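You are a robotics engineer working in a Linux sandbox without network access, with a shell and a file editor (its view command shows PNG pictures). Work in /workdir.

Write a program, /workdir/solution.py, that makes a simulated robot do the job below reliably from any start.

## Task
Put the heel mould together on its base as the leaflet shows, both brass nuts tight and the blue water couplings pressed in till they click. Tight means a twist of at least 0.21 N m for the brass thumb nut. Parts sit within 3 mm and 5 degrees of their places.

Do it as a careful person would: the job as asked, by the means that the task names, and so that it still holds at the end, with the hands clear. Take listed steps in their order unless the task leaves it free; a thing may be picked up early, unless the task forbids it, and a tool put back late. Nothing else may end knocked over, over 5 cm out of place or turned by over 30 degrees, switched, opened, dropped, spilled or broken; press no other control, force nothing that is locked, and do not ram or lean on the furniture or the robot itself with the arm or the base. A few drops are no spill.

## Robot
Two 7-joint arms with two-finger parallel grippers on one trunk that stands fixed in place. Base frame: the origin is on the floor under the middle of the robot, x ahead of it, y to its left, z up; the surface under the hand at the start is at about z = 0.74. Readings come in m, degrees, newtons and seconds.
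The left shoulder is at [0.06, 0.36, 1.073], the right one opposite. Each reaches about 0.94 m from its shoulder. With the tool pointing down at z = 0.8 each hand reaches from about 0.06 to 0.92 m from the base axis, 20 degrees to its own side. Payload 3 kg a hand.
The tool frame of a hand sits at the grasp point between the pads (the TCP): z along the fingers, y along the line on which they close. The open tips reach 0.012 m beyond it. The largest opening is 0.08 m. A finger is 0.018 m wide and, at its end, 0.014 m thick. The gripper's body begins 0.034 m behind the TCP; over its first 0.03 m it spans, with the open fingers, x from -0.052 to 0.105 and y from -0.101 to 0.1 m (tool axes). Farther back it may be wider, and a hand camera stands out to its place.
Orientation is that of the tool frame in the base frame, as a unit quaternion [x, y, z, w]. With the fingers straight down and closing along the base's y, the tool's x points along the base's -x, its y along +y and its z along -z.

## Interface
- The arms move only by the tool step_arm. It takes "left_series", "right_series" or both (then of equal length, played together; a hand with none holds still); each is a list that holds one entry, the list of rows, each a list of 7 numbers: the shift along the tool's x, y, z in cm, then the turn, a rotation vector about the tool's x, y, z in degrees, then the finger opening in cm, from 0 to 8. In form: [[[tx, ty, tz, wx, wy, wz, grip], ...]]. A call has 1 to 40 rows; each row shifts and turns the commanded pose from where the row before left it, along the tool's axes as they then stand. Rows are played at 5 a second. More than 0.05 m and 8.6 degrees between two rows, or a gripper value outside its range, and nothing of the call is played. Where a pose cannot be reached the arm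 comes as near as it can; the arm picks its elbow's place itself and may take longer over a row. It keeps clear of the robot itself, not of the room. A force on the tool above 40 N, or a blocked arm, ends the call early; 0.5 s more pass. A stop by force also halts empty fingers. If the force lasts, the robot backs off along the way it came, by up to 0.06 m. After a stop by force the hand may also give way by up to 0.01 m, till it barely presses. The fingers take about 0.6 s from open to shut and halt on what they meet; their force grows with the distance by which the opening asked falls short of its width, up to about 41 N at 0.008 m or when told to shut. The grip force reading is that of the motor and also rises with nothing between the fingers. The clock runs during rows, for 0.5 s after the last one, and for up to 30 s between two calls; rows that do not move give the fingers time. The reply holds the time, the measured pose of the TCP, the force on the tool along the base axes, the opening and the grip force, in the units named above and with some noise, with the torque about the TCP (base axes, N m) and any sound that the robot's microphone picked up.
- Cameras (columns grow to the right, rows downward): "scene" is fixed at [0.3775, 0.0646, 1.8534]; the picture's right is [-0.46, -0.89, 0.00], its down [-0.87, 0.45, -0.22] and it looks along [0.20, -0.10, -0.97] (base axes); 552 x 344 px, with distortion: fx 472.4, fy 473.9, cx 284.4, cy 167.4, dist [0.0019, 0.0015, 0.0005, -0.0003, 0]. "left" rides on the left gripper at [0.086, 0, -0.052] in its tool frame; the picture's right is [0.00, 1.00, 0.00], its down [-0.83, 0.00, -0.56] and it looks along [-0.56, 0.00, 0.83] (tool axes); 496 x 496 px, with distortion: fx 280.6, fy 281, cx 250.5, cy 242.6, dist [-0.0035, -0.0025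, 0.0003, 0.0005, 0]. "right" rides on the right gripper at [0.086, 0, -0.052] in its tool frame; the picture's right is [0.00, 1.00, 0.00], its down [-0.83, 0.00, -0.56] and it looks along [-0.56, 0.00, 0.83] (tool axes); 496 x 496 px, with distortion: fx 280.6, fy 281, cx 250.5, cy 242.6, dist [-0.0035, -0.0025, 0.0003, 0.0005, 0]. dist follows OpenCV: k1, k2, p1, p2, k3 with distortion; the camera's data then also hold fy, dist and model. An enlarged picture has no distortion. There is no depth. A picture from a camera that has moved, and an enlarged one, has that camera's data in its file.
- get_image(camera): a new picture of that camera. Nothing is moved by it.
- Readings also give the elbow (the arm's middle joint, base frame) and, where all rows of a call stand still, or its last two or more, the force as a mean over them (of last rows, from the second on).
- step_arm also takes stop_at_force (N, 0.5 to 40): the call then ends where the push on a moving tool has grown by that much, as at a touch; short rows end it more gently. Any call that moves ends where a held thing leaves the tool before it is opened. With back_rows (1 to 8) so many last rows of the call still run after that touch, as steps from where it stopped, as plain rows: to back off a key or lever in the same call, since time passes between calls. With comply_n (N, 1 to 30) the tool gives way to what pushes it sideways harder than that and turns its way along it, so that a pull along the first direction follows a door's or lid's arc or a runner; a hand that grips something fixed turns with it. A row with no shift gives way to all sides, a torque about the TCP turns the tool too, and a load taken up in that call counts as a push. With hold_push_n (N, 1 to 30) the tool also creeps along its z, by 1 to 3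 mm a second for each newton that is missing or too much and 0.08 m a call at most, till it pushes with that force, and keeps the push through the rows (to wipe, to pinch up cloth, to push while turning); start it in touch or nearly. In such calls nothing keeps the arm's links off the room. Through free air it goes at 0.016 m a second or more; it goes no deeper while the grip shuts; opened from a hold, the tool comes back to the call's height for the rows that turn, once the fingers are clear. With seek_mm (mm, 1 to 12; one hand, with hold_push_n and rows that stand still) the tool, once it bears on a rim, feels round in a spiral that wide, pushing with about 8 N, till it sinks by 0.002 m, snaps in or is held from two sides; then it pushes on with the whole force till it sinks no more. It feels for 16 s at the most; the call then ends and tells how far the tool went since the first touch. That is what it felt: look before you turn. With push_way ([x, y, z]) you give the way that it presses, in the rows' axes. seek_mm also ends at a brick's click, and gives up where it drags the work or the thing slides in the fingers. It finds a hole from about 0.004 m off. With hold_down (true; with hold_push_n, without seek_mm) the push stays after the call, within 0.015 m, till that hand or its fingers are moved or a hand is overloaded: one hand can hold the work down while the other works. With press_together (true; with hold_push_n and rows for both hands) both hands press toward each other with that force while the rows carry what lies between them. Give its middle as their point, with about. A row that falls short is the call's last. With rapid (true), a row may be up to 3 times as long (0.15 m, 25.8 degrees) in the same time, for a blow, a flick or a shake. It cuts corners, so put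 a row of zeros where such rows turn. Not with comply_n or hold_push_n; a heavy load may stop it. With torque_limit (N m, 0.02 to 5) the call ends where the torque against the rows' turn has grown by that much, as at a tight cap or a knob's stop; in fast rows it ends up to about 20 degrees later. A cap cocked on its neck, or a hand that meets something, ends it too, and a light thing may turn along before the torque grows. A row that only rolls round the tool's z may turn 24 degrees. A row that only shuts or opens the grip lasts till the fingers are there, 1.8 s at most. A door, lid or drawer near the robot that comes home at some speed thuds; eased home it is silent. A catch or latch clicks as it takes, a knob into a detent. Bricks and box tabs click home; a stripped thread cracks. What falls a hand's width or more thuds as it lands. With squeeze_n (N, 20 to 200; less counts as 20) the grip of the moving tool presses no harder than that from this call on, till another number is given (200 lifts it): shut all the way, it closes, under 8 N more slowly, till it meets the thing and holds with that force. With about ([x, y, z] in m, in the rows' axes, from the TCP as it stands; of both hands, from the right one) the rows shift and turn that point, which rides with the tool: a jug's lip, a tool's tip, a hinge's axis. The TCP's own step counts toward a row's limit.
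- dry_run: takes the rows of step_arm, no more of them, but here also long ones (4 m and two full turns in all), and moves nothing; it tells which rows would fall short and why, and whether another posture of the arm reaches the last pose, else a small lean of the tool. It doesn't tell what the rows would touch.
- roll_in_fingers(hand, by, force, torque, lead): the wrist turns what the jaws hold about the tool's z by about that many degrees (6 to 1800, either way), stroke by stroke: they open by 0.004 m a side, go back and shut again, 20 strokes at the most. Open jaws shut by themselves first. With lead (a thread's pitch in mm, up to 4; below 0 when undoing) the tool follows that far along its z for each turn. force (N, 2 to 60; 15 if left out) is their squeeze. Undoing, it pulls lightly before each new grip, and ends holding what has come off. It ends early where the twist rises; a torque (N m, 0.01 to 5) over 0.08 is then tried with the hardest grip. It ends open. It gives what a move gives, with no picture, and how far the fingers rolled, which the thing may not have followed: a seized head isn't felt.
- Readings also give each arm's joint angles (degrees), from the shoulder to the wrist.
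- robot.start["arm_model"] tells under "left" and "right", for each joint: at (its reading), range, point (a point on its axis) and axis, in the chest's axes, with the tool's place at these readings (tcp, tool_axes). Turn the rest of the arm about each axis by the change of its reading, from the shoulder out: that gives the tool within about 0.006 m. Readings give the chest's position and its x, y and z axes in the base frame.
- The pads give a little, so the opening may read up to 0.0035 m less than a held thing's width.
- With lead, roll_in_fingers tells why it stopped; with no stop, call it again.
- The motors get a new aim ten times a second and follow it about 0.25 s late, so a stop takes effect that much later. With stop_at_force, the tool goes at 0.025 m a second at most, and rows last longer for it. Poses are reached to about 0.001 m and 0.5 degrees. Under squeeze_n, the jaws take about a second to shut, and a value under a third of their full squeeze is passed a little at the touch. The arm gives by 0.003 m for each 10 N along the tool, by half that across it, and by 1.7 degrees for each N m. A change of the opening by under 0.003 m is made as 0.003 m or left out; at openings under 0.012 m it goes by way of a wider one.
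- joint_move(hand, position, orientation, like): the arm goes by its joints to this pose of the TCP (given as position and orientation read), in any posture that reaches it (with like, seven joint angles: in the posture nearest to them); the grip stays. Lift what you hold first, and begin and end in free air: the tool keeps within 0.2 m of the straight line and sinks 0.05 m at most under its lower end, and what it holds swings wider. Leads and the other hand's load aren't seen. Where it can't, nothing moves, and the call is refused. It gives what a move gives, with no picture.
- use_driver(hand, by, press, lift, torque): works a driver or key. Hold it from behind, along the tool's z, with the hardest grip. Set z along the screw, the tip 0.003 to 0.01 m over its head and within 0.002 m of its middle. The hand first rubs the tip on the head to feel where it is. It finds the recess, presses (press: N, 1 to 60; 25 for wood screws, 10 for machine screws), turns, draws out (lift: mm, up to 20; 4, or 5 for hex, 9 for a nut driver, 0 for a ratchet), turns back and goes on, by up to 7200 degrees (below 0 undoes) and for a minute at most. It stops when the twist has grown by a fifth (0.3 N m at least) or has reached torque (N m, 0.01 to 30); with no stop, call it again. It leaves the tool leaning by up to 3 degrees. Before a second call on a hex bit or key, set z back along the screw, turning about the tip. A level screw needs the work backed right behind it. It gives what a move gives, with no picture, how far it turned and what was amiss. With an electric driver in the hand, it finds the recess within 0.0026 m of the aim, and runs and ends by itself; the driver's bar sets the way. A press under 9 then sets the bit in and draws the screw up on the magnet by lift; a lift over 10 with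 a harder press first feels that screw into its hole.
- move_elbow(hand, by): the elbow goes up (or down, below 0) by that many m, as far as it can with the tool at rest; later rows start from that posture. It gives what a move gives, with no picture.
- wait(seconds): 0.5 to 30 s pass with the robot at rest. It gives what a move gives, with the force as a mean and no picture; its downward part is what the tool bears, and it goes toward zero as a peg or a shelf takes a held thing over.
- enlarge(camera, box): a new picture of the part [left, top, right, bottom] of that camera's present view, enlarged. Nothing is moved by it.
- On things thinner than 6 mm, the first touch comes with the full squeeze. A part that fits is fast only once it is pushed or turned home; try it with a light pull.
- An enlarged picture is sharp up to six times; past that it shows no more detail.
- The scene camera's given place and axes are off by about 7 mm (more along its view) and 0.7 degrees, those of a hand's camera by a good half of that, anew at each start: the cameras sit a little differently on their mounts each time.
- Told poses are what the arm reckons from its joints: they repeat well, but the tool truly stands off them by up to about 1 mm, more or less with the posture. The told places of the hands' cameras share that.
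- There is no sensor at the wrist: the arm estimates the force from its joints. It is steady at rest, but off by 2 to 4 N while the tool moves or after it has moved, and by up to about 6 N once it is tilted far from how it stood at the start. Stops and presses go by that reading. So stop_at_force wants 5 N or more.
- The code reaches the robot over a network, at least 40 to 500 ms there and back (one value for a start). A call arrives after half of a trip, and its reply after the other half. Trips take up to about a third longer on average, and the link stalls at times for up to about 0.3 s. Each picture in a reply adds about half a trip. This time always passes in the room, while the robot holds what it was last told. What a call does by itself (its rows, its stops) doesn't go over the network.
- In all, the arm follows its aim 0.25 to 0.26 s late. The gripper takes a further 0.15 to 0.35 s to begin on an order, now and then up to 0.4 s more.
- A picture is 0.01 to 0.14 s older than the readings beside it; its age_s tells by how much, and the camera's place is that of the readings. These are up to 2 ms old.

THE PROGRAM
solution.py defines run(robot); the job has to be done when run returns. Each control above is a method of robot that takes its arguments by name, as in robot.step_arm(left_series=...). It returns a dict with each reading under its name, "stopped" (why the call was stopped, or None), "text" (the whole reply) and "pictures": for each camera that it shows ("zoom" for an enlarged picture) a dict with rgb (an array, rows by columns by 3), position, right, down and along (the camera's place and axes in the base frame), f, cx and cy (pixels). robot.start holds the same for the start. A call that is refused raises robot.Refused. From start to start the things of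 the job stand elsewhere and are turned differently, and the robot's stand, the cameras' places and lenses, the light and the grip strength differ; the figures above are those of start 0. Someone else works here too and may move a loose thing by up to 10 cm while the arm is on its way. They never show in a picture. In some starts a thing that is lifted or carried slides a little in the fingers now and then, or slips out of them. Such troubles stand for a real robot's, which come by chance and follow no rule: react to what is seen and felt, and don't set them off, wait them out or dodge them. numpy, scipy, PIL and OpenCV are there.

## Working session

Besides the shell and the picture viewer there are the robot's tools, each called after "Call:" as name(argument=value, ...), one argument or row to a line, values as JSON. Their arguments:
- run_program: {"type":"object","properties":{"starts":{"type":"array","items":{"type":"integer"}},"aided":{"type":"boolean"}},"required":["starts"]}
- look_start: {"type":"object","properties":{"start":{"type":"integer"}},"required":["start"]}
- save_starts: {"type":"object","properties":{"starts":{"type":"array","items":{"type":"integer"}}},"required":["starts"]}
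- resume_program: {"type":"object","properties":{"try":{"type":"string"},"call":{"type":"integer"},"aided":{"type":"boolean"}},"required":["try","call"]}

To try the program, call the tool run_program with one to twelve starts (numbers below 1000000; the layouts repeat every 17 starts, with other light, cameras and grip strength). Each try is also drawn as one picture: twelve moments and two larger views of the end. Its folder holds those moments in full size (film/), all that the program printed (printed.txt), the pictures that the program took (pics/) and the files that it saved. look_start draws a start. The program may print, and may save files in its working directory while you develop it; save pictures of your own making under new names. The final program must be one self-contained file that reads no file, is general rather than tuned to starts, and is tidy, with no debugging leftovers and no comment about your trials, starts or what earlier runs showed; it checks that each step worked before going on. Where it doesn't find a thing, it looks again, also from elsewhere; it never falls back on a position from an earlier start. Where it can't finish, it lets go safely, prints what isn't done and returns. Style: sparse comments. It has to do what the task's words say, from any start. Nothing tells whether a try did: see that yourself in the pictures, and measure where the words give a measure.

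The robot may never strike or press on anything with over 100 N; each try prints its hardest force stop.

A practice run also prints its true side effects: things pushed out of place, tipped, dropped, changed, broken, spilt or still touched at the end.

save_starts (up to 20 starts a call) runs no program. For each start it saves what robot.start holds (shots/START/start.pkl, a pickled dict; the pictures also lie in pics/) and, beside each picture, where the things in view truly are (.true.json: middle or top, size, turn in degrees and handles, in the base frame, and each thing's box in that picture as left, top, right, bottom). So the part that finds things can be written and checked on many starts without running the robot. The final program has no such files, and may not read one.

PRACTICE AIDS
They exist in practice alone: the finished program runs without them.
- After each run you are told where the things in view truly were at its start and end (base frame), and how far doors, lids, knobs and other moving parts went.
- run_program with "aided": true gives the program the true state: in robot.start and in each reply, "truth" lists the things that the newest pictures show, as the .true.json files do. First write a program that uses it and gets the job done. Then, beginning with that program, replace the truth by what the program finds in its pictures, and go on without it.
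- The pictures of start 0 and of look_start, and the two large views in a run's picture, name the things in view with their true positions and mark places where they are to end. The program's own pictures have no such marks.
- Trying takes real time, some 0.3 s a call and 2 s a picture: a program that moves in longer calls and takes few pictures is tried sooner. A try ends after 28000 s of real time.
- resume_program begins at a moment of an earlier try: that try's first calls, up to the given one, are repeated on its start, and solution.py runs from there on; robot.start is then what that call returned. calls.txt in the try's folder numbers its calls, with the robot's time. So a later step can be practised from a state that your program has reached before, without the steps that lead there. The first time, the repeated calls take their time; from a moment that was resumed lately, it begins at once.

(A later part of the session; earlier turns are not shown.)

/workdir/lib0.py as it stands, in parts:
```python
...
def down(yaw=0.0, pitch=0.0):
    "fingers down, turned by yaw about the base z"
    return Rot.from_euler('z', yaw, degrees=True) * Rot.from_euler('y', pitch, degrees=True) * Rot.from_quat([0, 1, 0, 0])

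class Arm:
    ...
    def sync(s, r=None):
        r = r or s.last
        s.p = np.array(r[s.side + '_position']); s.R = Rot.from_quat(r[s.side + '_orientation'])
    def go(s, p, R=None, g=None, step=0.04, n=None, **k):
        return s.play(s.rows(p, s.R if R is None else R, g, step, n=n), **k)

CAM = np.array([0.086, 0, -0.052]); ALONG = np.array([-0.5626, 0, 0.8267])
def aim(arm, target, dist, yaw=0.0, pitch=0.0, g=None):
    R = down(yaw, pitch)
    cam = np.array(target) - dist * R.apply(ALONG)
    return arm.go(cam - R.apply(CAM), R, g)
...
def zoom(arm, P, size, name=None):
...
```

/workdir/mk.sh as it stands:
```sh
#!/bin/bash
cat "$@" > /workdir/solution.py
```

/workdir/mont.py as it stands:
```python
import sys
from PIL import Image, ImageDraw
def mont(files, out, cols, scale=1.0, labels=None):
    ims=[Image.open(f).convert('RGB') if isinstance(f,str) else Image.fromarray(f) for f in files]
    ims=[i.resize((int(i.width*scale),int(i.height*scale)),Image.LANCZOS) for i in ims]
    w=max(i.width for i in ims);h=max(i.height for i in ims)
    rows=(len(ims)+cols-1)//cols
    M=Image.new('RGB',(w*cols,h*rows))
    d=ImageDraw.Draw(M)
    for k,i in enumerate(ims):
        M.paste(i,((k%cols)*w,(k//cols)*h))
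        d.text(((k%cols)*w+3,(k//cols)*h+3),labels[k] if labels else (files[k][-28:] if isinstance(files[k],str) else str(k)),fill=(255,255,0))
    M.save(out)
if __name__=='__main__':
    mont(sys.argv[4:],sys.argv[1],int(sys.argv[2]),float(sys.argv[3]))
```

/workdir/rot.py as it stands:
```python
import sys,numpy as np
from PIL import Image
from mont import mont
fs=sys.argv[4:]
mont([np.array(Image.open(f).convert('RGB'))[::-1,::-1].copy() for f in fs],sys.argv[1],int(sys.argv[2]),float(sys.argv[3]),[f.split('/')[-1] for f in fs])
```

View /workdir/v/s0.png

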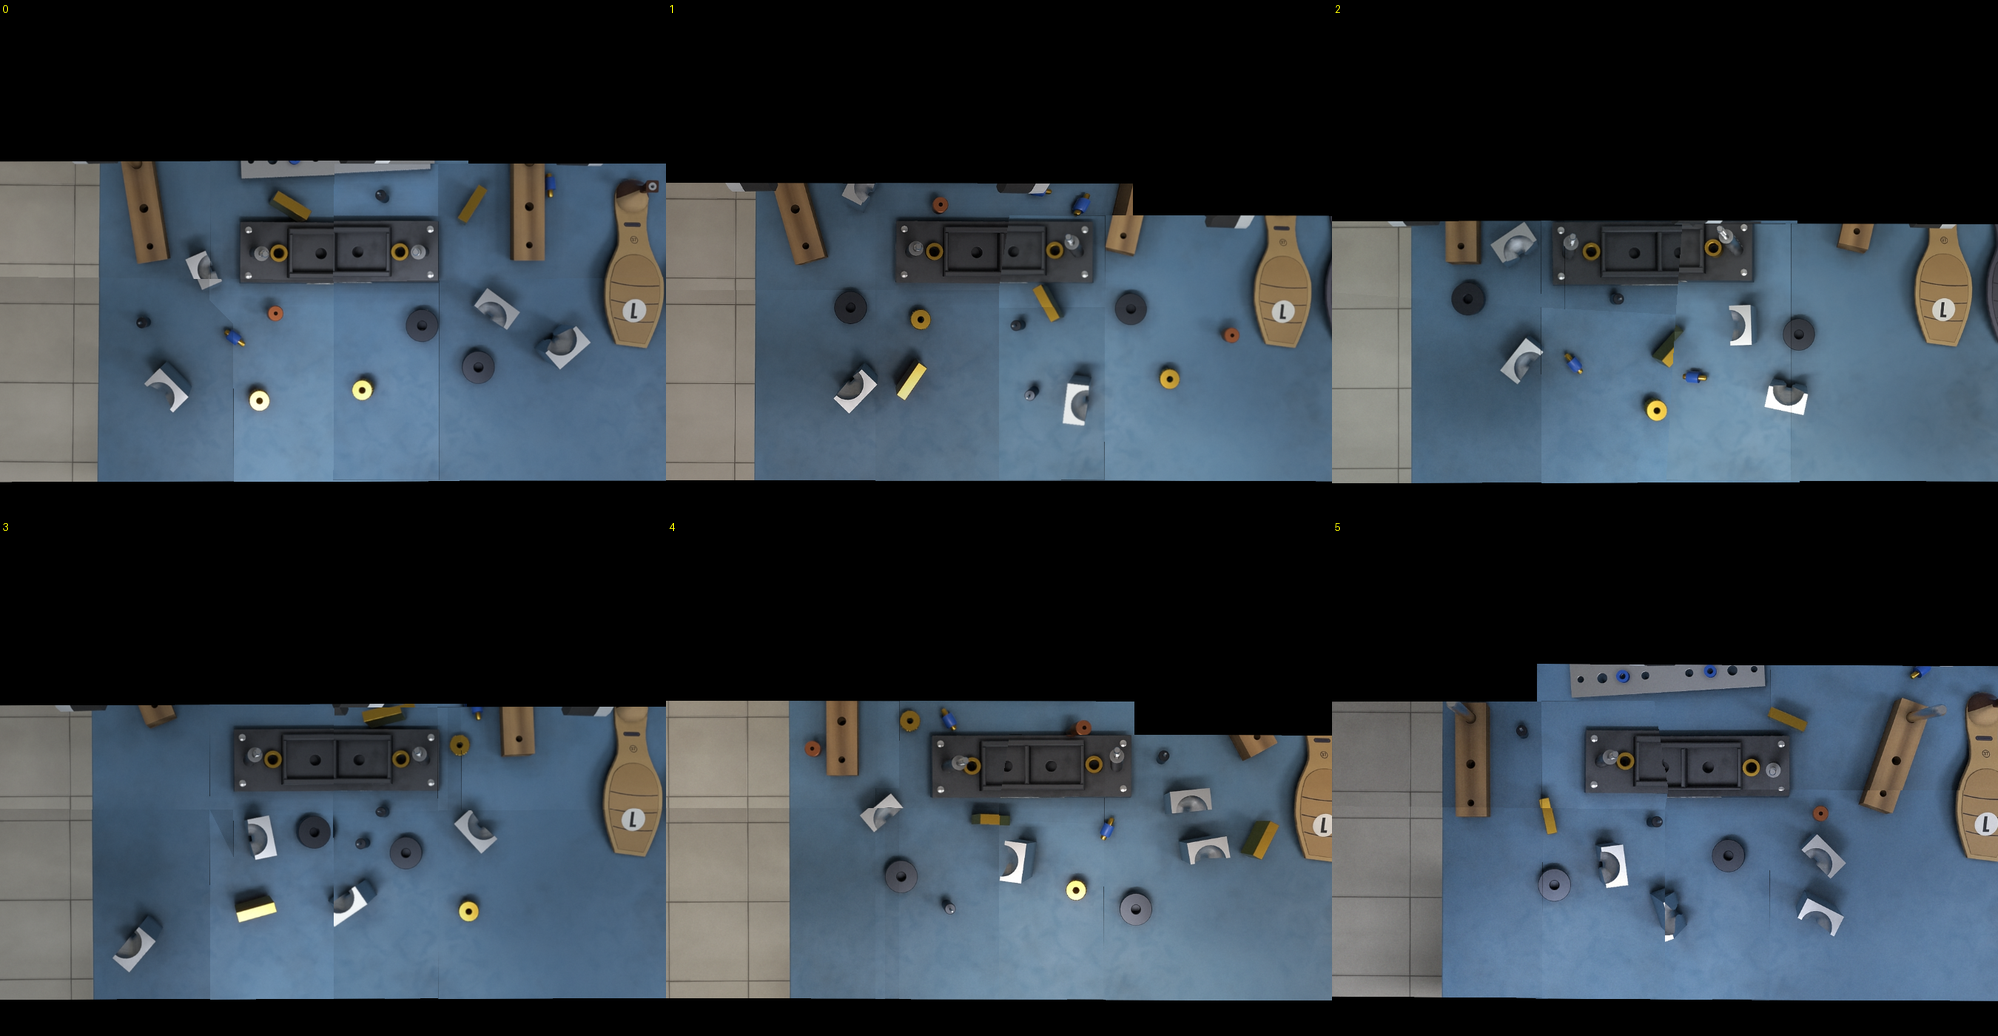

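View /workdir/v/s1.png

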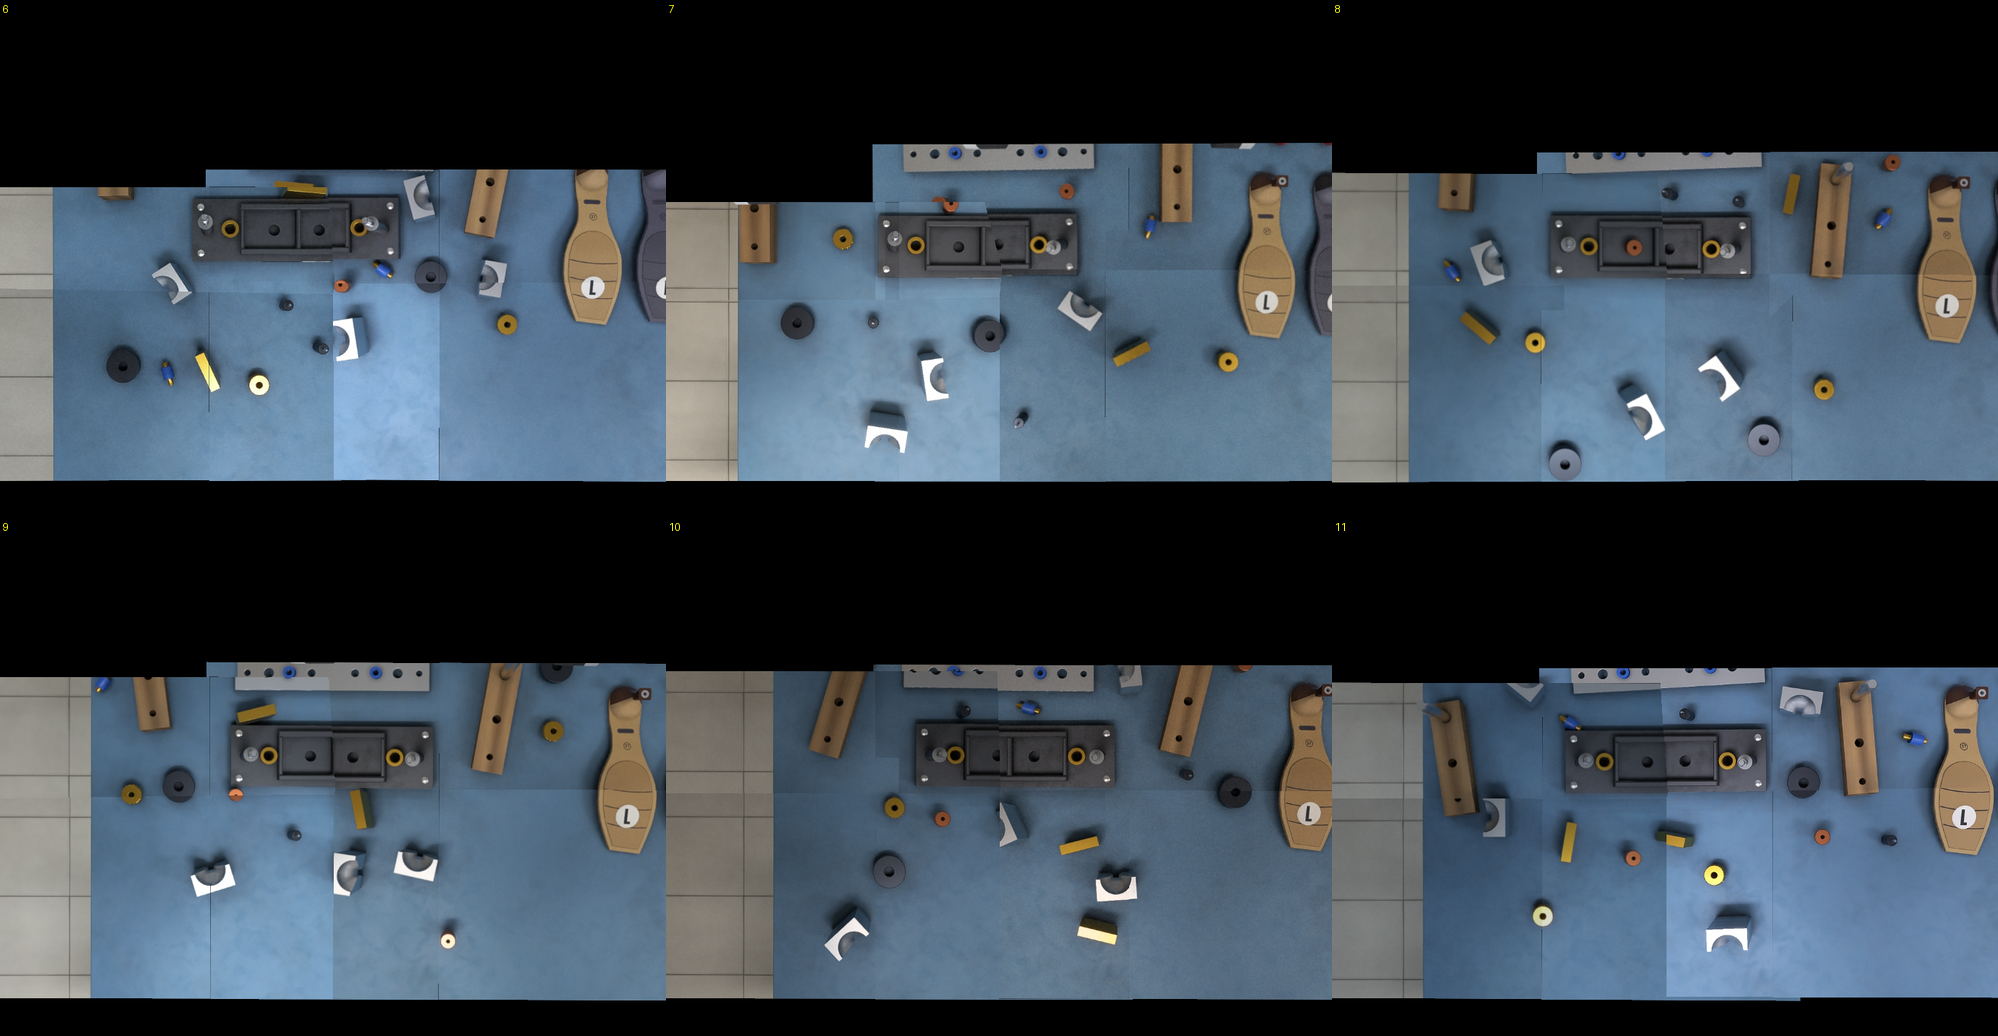

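View /workdir/v/s2.png

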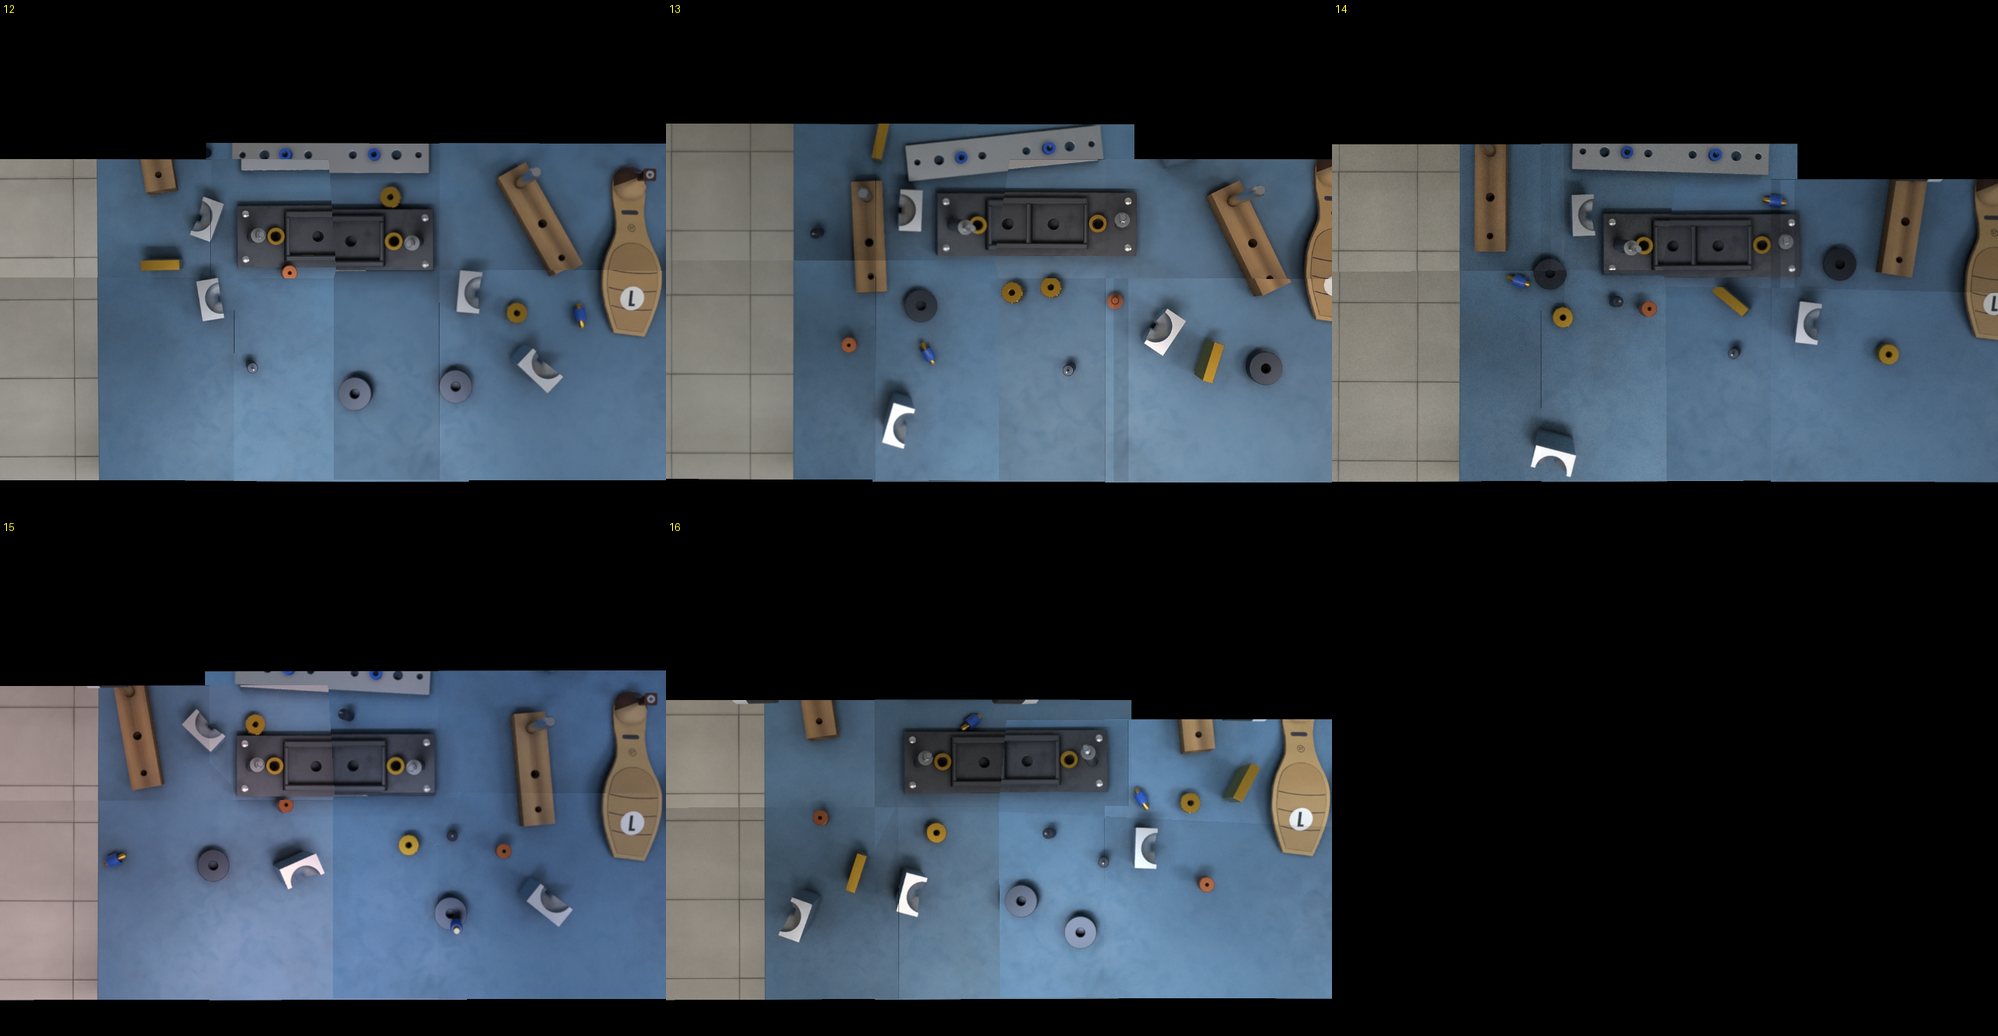

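Call:
save_starts(
  starts=[17,19,25,30,36,1002],
)

```text
shots/17: start.pkl, pics/000_scene.true.json, pics/000_right.true.json, pics/000_left.true.json
shots/19: start.pkl, pics/000_scene.true.json, pics/000_right.true.json, pics/000_left.true.json
shots/25: start.pkl, pics/000_scene.true.json, pics/000_right.true.json, pics/000_left.true.json
shots/30: start.pkl, pics/000_scene.true.json, pics/000_right.true.json, pics/000_left.true.json
shots/36: start.pkl, pics/000_scene.true.json, pics/000_right.true.json, pics/000_left.true.json
shots/1002: start.pkl, pics/000_scene.true.json, pics/000_right.true.json, pics/000_left.true.json
```

```bash
cd /workdir
python3 -c "
import json,pickle
for s in (17,19,25,30,36,1002):
    d=json.load(open(f'shots/{s}/pics/000_scene.true.json'))['things'];e=json.load(open(f'shots/{s%17}/pics/000_scene.true.json'))['things']
    st=pickle.load(open(f'shots/{s}/start.pkl','rb'))
    print(s,s%17,st['left_position'],st['right_position'],[ (a['name'],a['centre'],a['tilt'],b['centre']) for a,b in zip(d,e) if a['centre']!=b['centre'] or a['tilt']!=b['tilt']][:4], st['pictures']['left']['f'],st['pictures']['scene']['position'])
"
cat > e1.py <<'E'

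def run(robot):
    L=Arm(robot,'left'); R=Arm(robot,'right')
    P=np.array([0.5,-0.05,0.95])
    for k,(yaw,g) in enumerate(((0,0.08),(90,0.08),(90,0.0),(0,0.0),(0,0.03))):
        R.go(P,down(yaw),g)
        if k==0:
            Q=Rot.from_euler('z',-90,degrees=True)*down(0,-55.8)
            L.go(P+[0,0.4,0.03]-Q.apply(CAM),Q)
        L.last=robot.wait(seconds=1)
        zoom(L,P+[0,0,0.08],0.36,f'hand{k}')
        zoom(L,P+[0,0,0.02],0.12,f'fing{k}')
        zoom(R,P,0.11,f'own{k}')
    R.go([0.5,-0.45,1.1],down(),0.08)
    Q=Rot.from_euler('z',-70,degrees=True)*down(0,-45)
    r=L.go(np.array([0.72,0.5,0.93])-Q.apply(CAM),Q)
    zoom(L,[0.9,0.15,0.83],0.4,'leafside')
    r=L.go([0.65,0.1,1.15],down()); zoom(L,[0.9,0.0,0.83],0.6,'leaftop')
    r=L.go([0.65,-0.0,1.05],down(0,-20)); zoom(L,[0.9,0.0,0.83],0.6,'leaftop2')
E
./mk.sh lib0.py e1.py
```

```text
17 0 [0.6438, 0.2218, 1.0924] [0.6549, -0.2454, 1.0787] [('mould cover plate', [0.778, 0.012, 0.748], 0, [0.778, 0.011, 0.748]), ('cavity block', [0.441, 0.255, 0.766], 0, [0.442, 0.255, 0.766]), ('seat core', [0.526, -0.12, 0.748], 0, [0.526, -0.121, 0.748]), ('core pin', [0.717, -0.061, 0.758], 0, [0.717, -0.062, 0.758])] 280.6 [ 0.0892 -0.6497  1.4638]
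19 2 [0.5479, 0.2846, 1.0336] [0.5949, -0.1244, 1.0327] [('cavity block', [0.522, -0.097, 0.766], 0, [0.522, -0.098, 0.766]), ('cavity block', [0.624, -0.034, 0.766], 0, [0.624, -0.035, 0.766]), ('brass locking block', [0.599, 0.086, 0.761], 0, [0.599, 0.085, 0.761]), ('guide pillar', [0.879, -0.225, 0.792], 0, [0.878, -0.225, 0.792])] 280.6 [ 0.4742 -0.6011  1.427 ]
25 8 [0.6198, 0.2106, 1.1192] [0.4965, -0.1827, 1.1076] [] 280.6 [ 0.1762 -0.6152  1.6741]
30 13 [0.5412, 0.3258, 1.0603] [0.6214, -0.1744, 1.0625] [('cavity block', [0.655, 0.246, 0.766], 0, [0.655, 0.247, 0.766]), ('brass locking block', [0.752, 0.286, 0.761], 0, [0.752, 0.287, 0.761]), ('cavity block', [0.481, -0.13, 0.766], 0, [0.481, -0.129, 0.766]), ('copper sprue bush', [0.522, -0.065, 0.756], 180, [0.522, -0.064, 0.756])] 280.6 [0.1982 0.0434 1.8413]
36 2 [0.4815, 0.3648, 1.1075] [0.5002, -0.1208, 1.0372] [('cavity block', [0.522, -0.097, 0.766], 0, [0.522, -0.098, 0.766]), ('cavity block', [0.624, -0.034, 0.766], 0, [0.624, -0.035, 0.766]), ('brass locking block', [0.599, 0.086, 0.761], 0, [0.599, 0.085, 0.761]), ('guide pillar', [0.879, -0.225, 0.792], 0, [0.878, -0.225, 0.792])] 280.6 [0.0409 1.3301 1.8509]
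1002 16 [0.5703, 0.3143, 1.1337] [0.5014, -0.1488, 1.0991] [] 280.6 [ 0.3905 -0.7893  1.4295]
```

Call:
run_program(
  starts=[0],
)

```text
start 0: the program ran to its end; ended at 41 s after 33 calls; force stops 0; side effects: none; picture: runs/008_start0/film.png
truly, at the start (base frame, m): mould cover plate middle [0.778, 0.011, 0.748], turned -87.0 degrees; core pin middle [0.53, 0.297, 0.758], turned -72.0 degrees; cavity block middle [0.442, 0.255, 0.766], turned -45.0 degrees; cavity block middle [0.607, 0.206, 0.766], turned 114.0 degrees; brass locking block middle [0.701, 0.085, 0.761], turned 149.0 degrees; seat core middle [0.526, -0.121, 0.748], turned -84.0 degrees; guide pillar middle [0.762, 0.305, 0.792], turned -80.0 degrees; copper sprue bush middle [0.545, 0.106, 0.756], turned 67.0 degrees; core pin middle [0.717, -0.062, 0.758], turned -55.0 degrees; cavity block middle [0.55, -0.225, 0.766], turned -36.0 degrees; cavity block middle [0.499, -0.319, 0.766], turned -139.0 degrees; brass locking block middle [0.701, -0.193, 0.761], turned 58.0 degrees; seat core middle [0.465, -0.203, 0.748], turned 34.0 degrees; guide pillar middle [0.765, -0.275, 0.792], turned -90.0 degrees; copper sprue bush middle [0.803, -0.337, 0.756], turned 126.0 degrees; brass thumb nut middle [0.418, 0.125, 0.749], turned -39.0 degrees
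truly, at the end (base frame, m): mould cover plate middle [0.778, 0.011, 0.748], turned -87.0 degrees; core pin middle [0.53, 0.297, 0.758], turned -72.0 degrees; cavity block middle [0.442, 0.255, 0.766], turned -45.0 degrees; cavity block middle [0.607, 0.206, 0.766], turned 114.0 degrees; brass locking block middle [0.701, 0.085, 0.761], turned 149.0 degrees; seat core middle [0.526, -0.121, 0.748], turned -84.0 degrees; guide pillar middle [0.762, 0.305, 0.792], turned -80.0 degrees; copper sprue bush middle [0.545, 0.106, 0.756], turned 67.0 degrees; core pin middle [0.717, -0.062, 0.758], turned -55.0 degrees; cavity block middle [0.55, -0.225, 0.766], turned -36.0 degrees; cavity block middle [0.499, -0.319, 0.766], turned -139.0 degrees; brass locking block middle [0.701, -0.193, 0.761], turned 58.0 degrees; seat core middle [0.465, -0.203, 0.748], turned 34.0 degrees; guide pillar middle [0.765, -0.275, 0.792], turned -90.0 degrees; copper sprue bush middle [0.803, -0.337, 0.756], turned 126.0 degrees; brass thumb nut middle [0.418, 0.125, 0.749], turned -39.0 degrees
```

```bash
cd /workdir; D=runs/008_start0; python3 rot.py v/a.png 4 0.9 $D/{hand0,hand1,fing0,fing1,fing2,fing3,own0,own3,own4,leafside,leaftop,leaftop2}.png
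```

```text
(no output)
```

View /workdir/v/a.png

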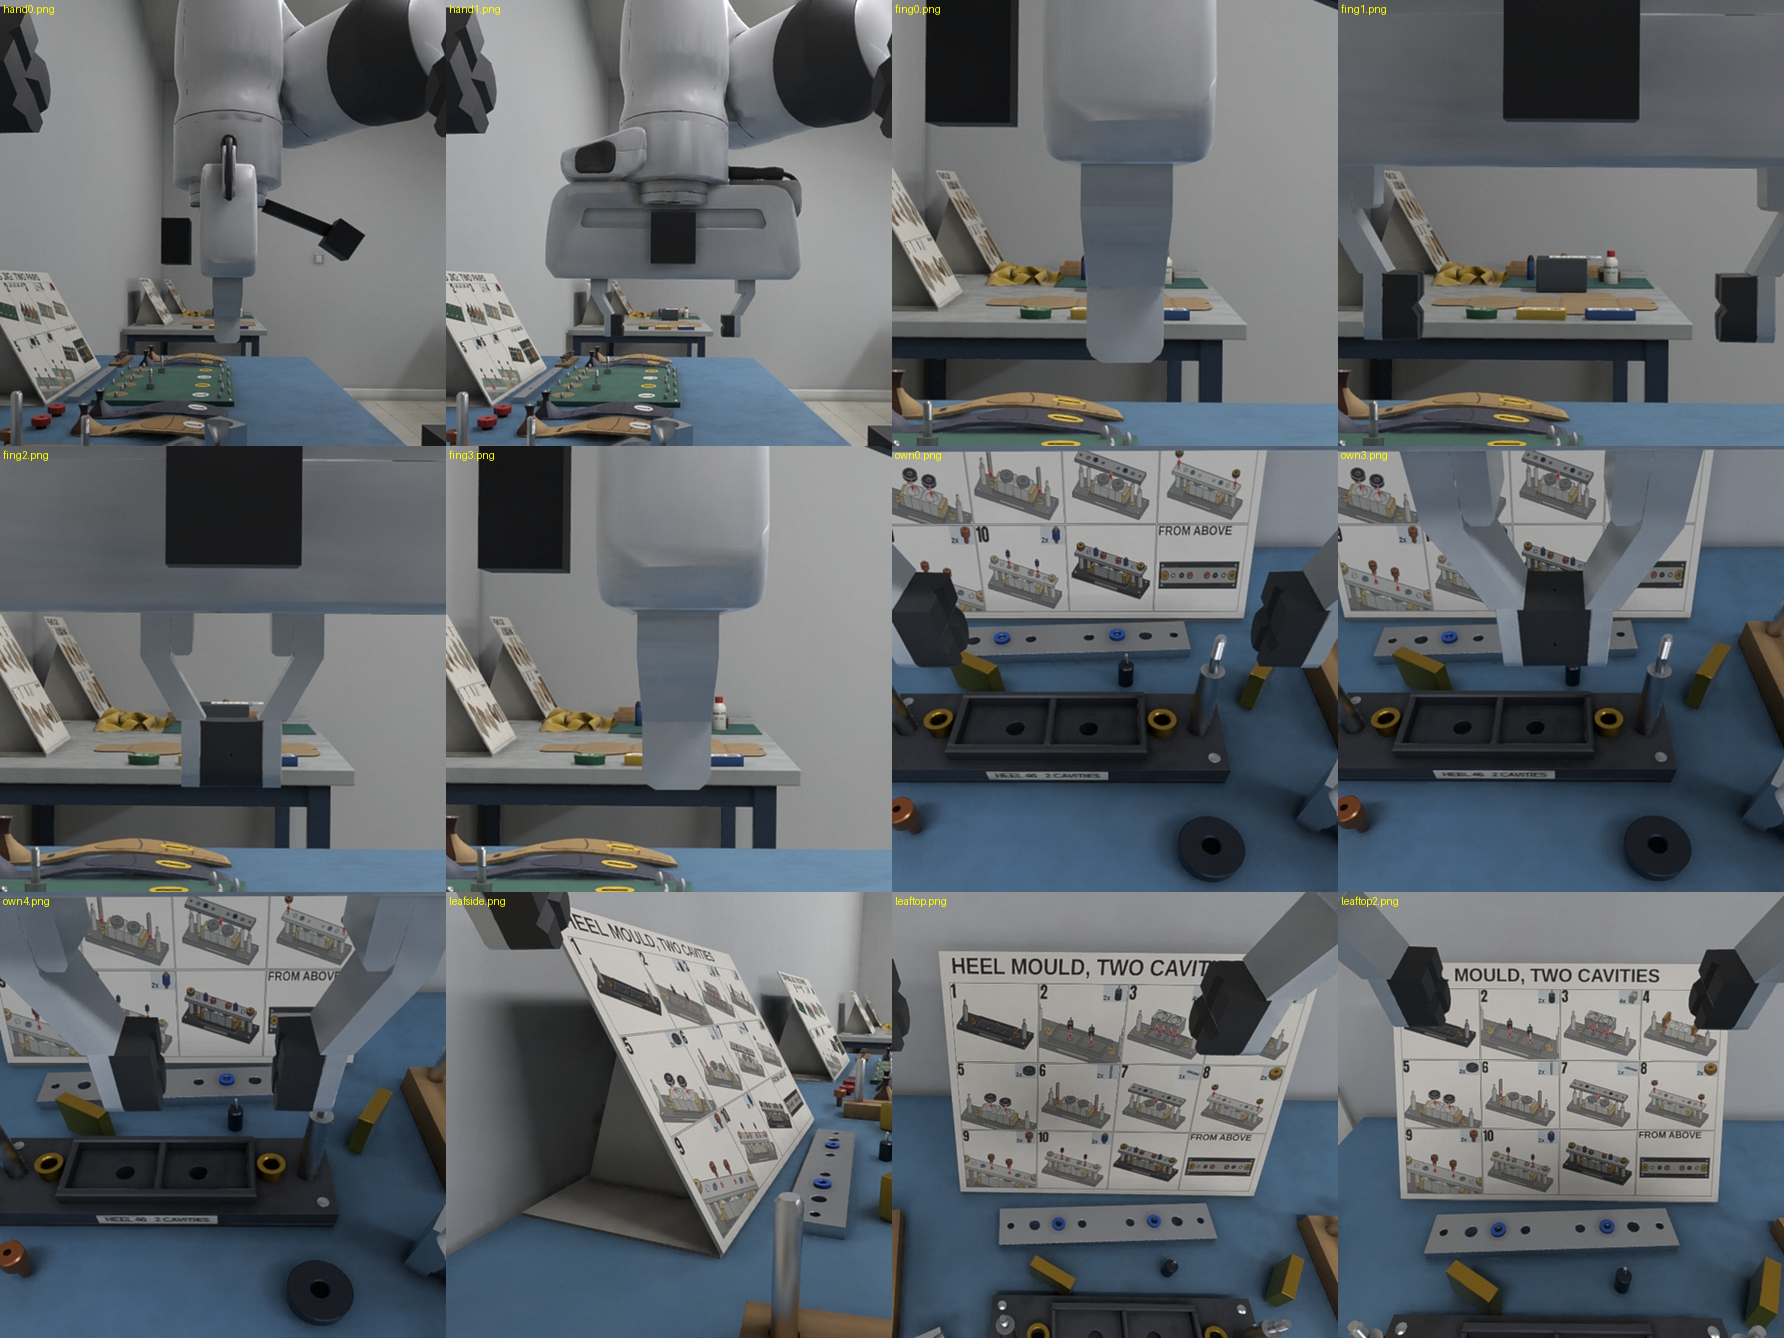

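```bash
cd /workdir
cat > e1.py <<'E'

def run(robot):
    L=Arm(robot,'left'); R=Arm(robot,'right')
    R.go([0.4,-0.55,1.15])
    B=np.array([0.652,0.005,0.765]); k=0
    def go(P,d,yaw,pitch):
        r=aim(L,P,d,yaw,pitch); want=L.p.copy(); L.last=robot.wait(seconds=0.5)
        e=np.array(L.last['left_position'])-want
        if np.linalg.norm(e)>0.002: print('short',P,yaw,pitch,e, r['text'][-300:]); L.sync()
    for yaw,pitch in ((0,0),(0,25),(0,-20),(50,10),(-45,-10),(-45,20),(-90,10),(-135,20),(-90,-15)):
        go(B,0.32,yaw,pitch)
        for j,y in enumerate((-0.11,0,0.11)):
            zoom(L,B+[0,y,0.02*abs(j-1)],0.13,f'b{k}_{j}')
        k+=1
    L.go([0.55,0.2,1.05],down(-45))
    parts={'pin':[0.53,0.297,0.758],'cav':[0.442,0.255,0.766],'lock':[0.701,0.085,0.761],'seat':[0.526,-0.121,0.748],'sprue':[0.545,0.106,0.756],'nut':[0.418,0.125,0.749],'coup':[0.508,0.162,0.748],'pillar':[0.762,0.305,0.792],'plateA':[0.775,0.1,0.75],'plateB':[0.78,0.01,0.75]}
    for n,P in parts.items():
        for j,(yaw,pitch,d) in enumerate(((0,-5,0.26),(-70,15 if P[0]<0.7 else -5,0.24),(-25,-35,0.3))):
            go(P,d,yaw,pitch); zoom(L,P,0.13 if n[:3] in('pil','pla') else 0.08,f'{n}_{j}')
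    L.go([0.6,0.2,1.05],down())
    r=robot.dry_run(left_series=[[[0,0,20,0,0,0,8],[-20,0,0,0,0,0,8],[-10,0,0,0,0,0,8],[0,0,0,0,0,-150,8]]]); print({k:v for k,v in r.items()})
    r=robot.dry_run(left_series=[[[0,0,2,0,0,0,8]]]); print(r)
    r=robot.dry_run(left_series=[[[0,0,0,0,0,-150,8]]]); print(r)
E
./mk.sh lib0.py e1.py
```

```text
(no output)
```

Call:
run_program(
  starts=[0],
)

```text
start 0: the program ran to its end; ended at 176 s after 141 calls; force stops 0; side effects: none; picture: runs/009_start0/film.png
truly, at the start (base frame, m): mould cover plate middle [0.778, 0.011, 0.748], turned -87.0 degrees; core pin middle [0.53, 0.297, 0.758], turned -72.0 degrees; cavity block middle [0.442, 0.255, 0.766], turned -45.0 degrees; cavity block middle [0.607, 0.206, 0.766], turned 114.0 degrees; brass locking block middle [0.701, 0.085, 0.761], turned 149.0 degrees; seat core middle [0.526, -0.121, 0.748], turned -84.0 degrees; guide pillar middle [0.762, 0.305, 0.792], turned -80.0 degrees; copper sprue bush middle [0.545, 0.106, 0.756], turned 67.0 degrees; core pin middle [0.717, -0.062, 0.758], turned -55.0 degrees; cavity block middle [0.55, -0.225, 0.766], turned -36.0 degrees; cavity block middle [0.499, -0.319, 0.766], turned -139.0 degrees; brass locking block middle [0.701, -0.193, 0.761], turned 58.0 degrees; seat core middle [0.465, -0.203, 0.748], turned 34.0 degrees; guide pillar middle [0.765, -0.275, 0.792], turned -90.0 degrees; copper sprue bush middle [0.803, -0.337, 0.756], turned 126.0 degrees; brass thumb nut middle [0.418, 0.125, 0.749], turned -39.0 degrees
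truly, at the end (base frame, m): mould cover plate middle [0.778, 0.011, 0.748], turned -87.0 degrees; core pin middle [0.53, 0.297, 0.758], turned -72.0 degrees; cavity block middle [0.442, 0.255, 0.766], turned -45.0 degrees; cavity block middle [0.694, 0.192, 0.766], turned 114.0 degrees; brass locking block middle [0.701, 0.085, 0.761], turned 149.0 degrees; seat core middle [0.526, -0.121, 0.748], turned -84.0 degrees; guide pillar middle [0.762, 0.305, 0.792], turned -80.0 degrees; copper sprue bush middle [0.545, 0.106, 0.756], turned 67.0 degrees; core pin middle [0.717, -0.062, 0.758], turned -55.0 degrees; cavity block middle [0.55, -0.225, 0.766], turned -36.0 degrees; cavity block middle [0.499, -0.319, 0.766], turned -139.0 degrees; brass locking block middle [0.701, -0.193, 0.761], turned 58.0 degrees; seat core middle [0.465, -0.203, 0.748], turned 34.0 degrees; guide pillar middle [0.765, -0.275, 0.792], turned -90.0 degrees; copper sprue bush middle [0.803, -0.337, 0.756], turned 126.0 degrees; brass thumb nut middle [0.418, 0.125, 0.749], turned -39.0 degrees
 axes: [[1.0, 0.0001, 0.0], [-0.0001, 1.0, -0.0001], [0.0, 0.0001, 1.0]]
short [0.701, 0.085, 0.761] 0 -5 [-0.22685204  0.1586     -0.02146856] force: 0.0
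right_joint angles: [-8.1, -32.3, -17.4, 137.0, -9.6, 74.3, -20.3]
right_elbow: [-0.0451, -0.3699, 1.382]
left joints allow a turn about the tool's z of: [130.0, -270.0]
chest position: [0.0002, -0.0001, 1.0729]
chest axes: [[1.0, -0.0001, 0.0], [0.0001, 1.0, 0.0001], [0.0, -0.0001, 1.0]]
short [0.701, 0.085, 0.761] -70 -5 [-0.27743233  0.09951705 -0.00577815] ht_gripper_force: 0.1
right_joint angles: [-8.1, -32.3, -17.4, 137.0, -9.6, 74.3, -20.3]
right_elbow: [-0.0451, -0.3699, 1.382]
left joints allow a turn about the tool's z of: [130.0, -270.0]
chest position: [0.0002, 0.0, 1.0729]
chest axes: [[1.0, 0.0, -0.0001], [0.0, 1.0, 0.0], [0.0001, 0.0, 1.0]]
short [0.418, 0.125, 0.749] -25 -35 [ 0.0546494  -0.02347108  0.01271867] ht_gripper_force: 0.0
right_joint angles: [-8.1, -32.3, -17.4, 137.0, -9.5, 74.3, -20.3]
right_elbow: [-0.045, -0.3701, 1.3819]
left joints allow a turn about the tool's z of: [140.0, -180.0]
chest position: [0.0001, 0.0, 1.0729]
chest axes: [[1.0, 0.0001, 0.0], [-0.0001, 1.0, 0.0], [0.0, 0.0, 1.0]]
short [0.78, 0.01, 0.75] 0 -5 [8.47962657e-04 1.00000000e-04 2.53144305e-03] ipper_force: 0.0
right_joint angles: [-8.1, -32.2, -17.4, 137.0, -9.5, 74.3, -20.3]
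right_elbow: [-0.0438, -0.3701, 1.3821]
left joints allow a turn about the tool's z of: [250.0, -120.0]
chest position: [0.0001, -0.0001, 1.0729]
chest axes: [[1.0, -0.0001, 0.0], [0.0001, 1.0, 0.0], [0.0, 0.0, 1.0]]
short [0.78, 0.01, 0.75] -25 -35 [-5.05977527e-05  6.28922777e-04  2.11866520e-03] t_gripper_force: 0.0
right_joint angles: [-8.1, -32.2, -17.4, 137.0, -9.5, 74.3, -20.3]
right_elbow: [-0.0438, -0.3701, 1.3821]
left joints allow a turn about the tool's z of: [150.0, -280.0]
chest position: [0.0002, 0.0, 1.0729]
chest axes: [[1.0, 0.0, -0.0001], [0.0, 1.0, 0.0], [0.0001, 0.0, 1.0]]
{'stopped': None, 'text': 'left hand would fall short: row 3, 4 (row 3: the arm is stretched; short by 0.048 m and 0.0 degrees; no clear posture reaches the last pose from here)', 'left hand would fall short': 'row 3, 4 (row 3: the arm is stretched; short by 0.048 m and 0.0 degrees; no clear posture reaches the last pose from here)', 'pictures': {}}
{'stopped': None, 'text': 'every row is in reach', 'every row is in reach': '', 'pictures': {}}
{'stopped': None, 'text': 'every row is in reach', 'every row is in reach': '', 'pictures': {}}
```

```bash
cd /workdir; D=$(ls -d runs/*_start0|tail -1); echo $D; cat $D/printed.txt | cut -c1-900; python3 rot.py v/a.png 5 0.75 $D/{pin_2,cav_1,cav_2,lock_2,seat_2,sprue_2,nut_2,coup_1,coup_2,pillar_2,plateA_0,plateA_2,b2_0,b2_1,b8_2}.png
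```

```text
runs/009_start0
short [0.442, 0.255, 0.766] -70 15 [-0.07056436 -0.00818984  0.00149239] 0.08
right_gripper_force: 0.0
right_joint angles: [-8.1, -32.3, -17.4, 137.0, -9.6, 74.3, -20.3]
right_elbow: [-0.0449, -0.3702, 1.382]
left joints allow a turn about the tool's z of: [70.0, -260.0]
chest position: [0.0001, 0.0, 1.0729]
chest axes: [[1.0, 0.0, 0.0], [0.0, 1.0, 0.0], [0.0, 0.0, 1.0]]
short [0.442, 0.255, 0.766] -25 -35 [ 0.0174494  -0.01427108  0.00821867] er_force: 0.1
right_joint angles: [-8.1, -32.2, -17.4, 137.0, -9.6, 74.3, -20.3]
right_elbow: [-0.0439, -0.3701, 1.3819]
left joints allow a turn about the tool's z of: [40.0, -290.0]
chest position: [-0.0, 0.0001, 1.0729]
chest axes: [[1.0, 0.0001, 0.0], [-0.0001, 1.0, -0.0001], [0.0, 0.0001, 1.0]]
short [0.701, 0.085, 0.761] 0 -5 [-0.22685204  0.1586     -0.02146856] force: 0.0
right_joint angles: [-8.1, -32.3, -17.4, 137.0, -9.6, 74.3, -20.3]
right_elbow: [-0.0451, -0.3699, 1.382]
left joints allow a turn about the tool's z of: [130.0, -270.0]
chest position: [0.0002, -0.0001, 1.0729]
chest axes: [[1.0, -0.0001, 0.0], [0.0001, 1.0, 0.0001], [0.0, -0.0001, 1.0]]
short [0.701, 0.085, 0.761] -70 -5 [-0.27743233  0.09951705 -0.00577815] ht_gripper_force: 0.1
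right_joint angles: [-8.1, -32.3, -17.4, 137.0, -9.6, 74.3, -20.3]
right_elbow: [-0.0451, -0.3699, 1.382]
left joints allow a turn about the tool's z of: [130.0, -270.0]
chest position: [0.0002, 0.0, 1.0729]
chest axes: [[1.0, 0.0, -0.0001], [0.0, 1.0, 0.0], [0.0001, 0.0, 1.0]]
short [0.418, 0.125, 0.749] -25 -35 [ 0.0546494  -0.02347108  0.01271867] ht_gripper_force: 0.0
right_joint angles: [-8.1, -32.3, -17.4, 137.0, -9.5, 74.3, -20.3]
right_elbow: [-0.045, -0.3701, 1.3819]
left joints allow a turn about the tool's z of: [140.0, -180.0]
chest position: [0.0001, 0.0, 1.0729]
chest axes: [[1.0, 0.0001, 0.0], [-0.0001, 1.0, 0.0], [0.0, 0.0, 1.0]]
short [0.78, 0.01, 0.75] 0 -5 [8.47962657e-04 1.00000000e-04 2.53144305e-03] ipper_force: 0.0
right_joint angles: [-8.1, -32.2, -17.4, 137.0, -9.5, 74.3, -20.3]
right_elbow: [-0.0438, -0.3701, 1.3821]
left joints allow a turn about the tool's z of: [250.0, -120.0]
chest position: [0.0001, -0.0001, 1.0729]
chest axes: [[1.0, -0.0001, 0.0], [0.0001, 1.0, 0.0], [0.0, 0.0, 1.0]]
short [0.78, 0.01, 0.75] -25 -35 [-5.05977527e-05  6.28922777e-04  2.11866520e-03] t_gripper_force: 0.0
right_joint angles: [-8.1, -32.2, -17.4, 137.0, -9.5, 74.3, -20.3]
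right_elbow: [-0.0438, -0.3701, 1.3821]
left joints allow a turn about the tool's z of: [150.0, -280.0]
chest position: [0.0002, 0.0, 1.0729]
chest axes: [[1.0, 0.0, -0.0001], [0.0, 1.0, 0.0], [0.0001, 0.0, 1.0]]
{'stopped': None, 'text': 'left hand would fall short: row 3, 4 (row 3: the arm is stretched; short by 0.048 m and 0.0 degrees; no clear posture reaches the last pose from here)', 'left hand would fall short': 'row 3, 4 (row 3: the arm is stretched; short by 0.048 m and 0.0 degrees; no clear posture reaches the last pose from here)', 'pictures': {}}
{'stopped': None, 'text': 'every row is in reach', 'every row is in reach': '', 'pictures': {}}
{'stopped': None, 'text': 'every row is in reach', 'every row is in reach': '', 'pictures': {}}
```

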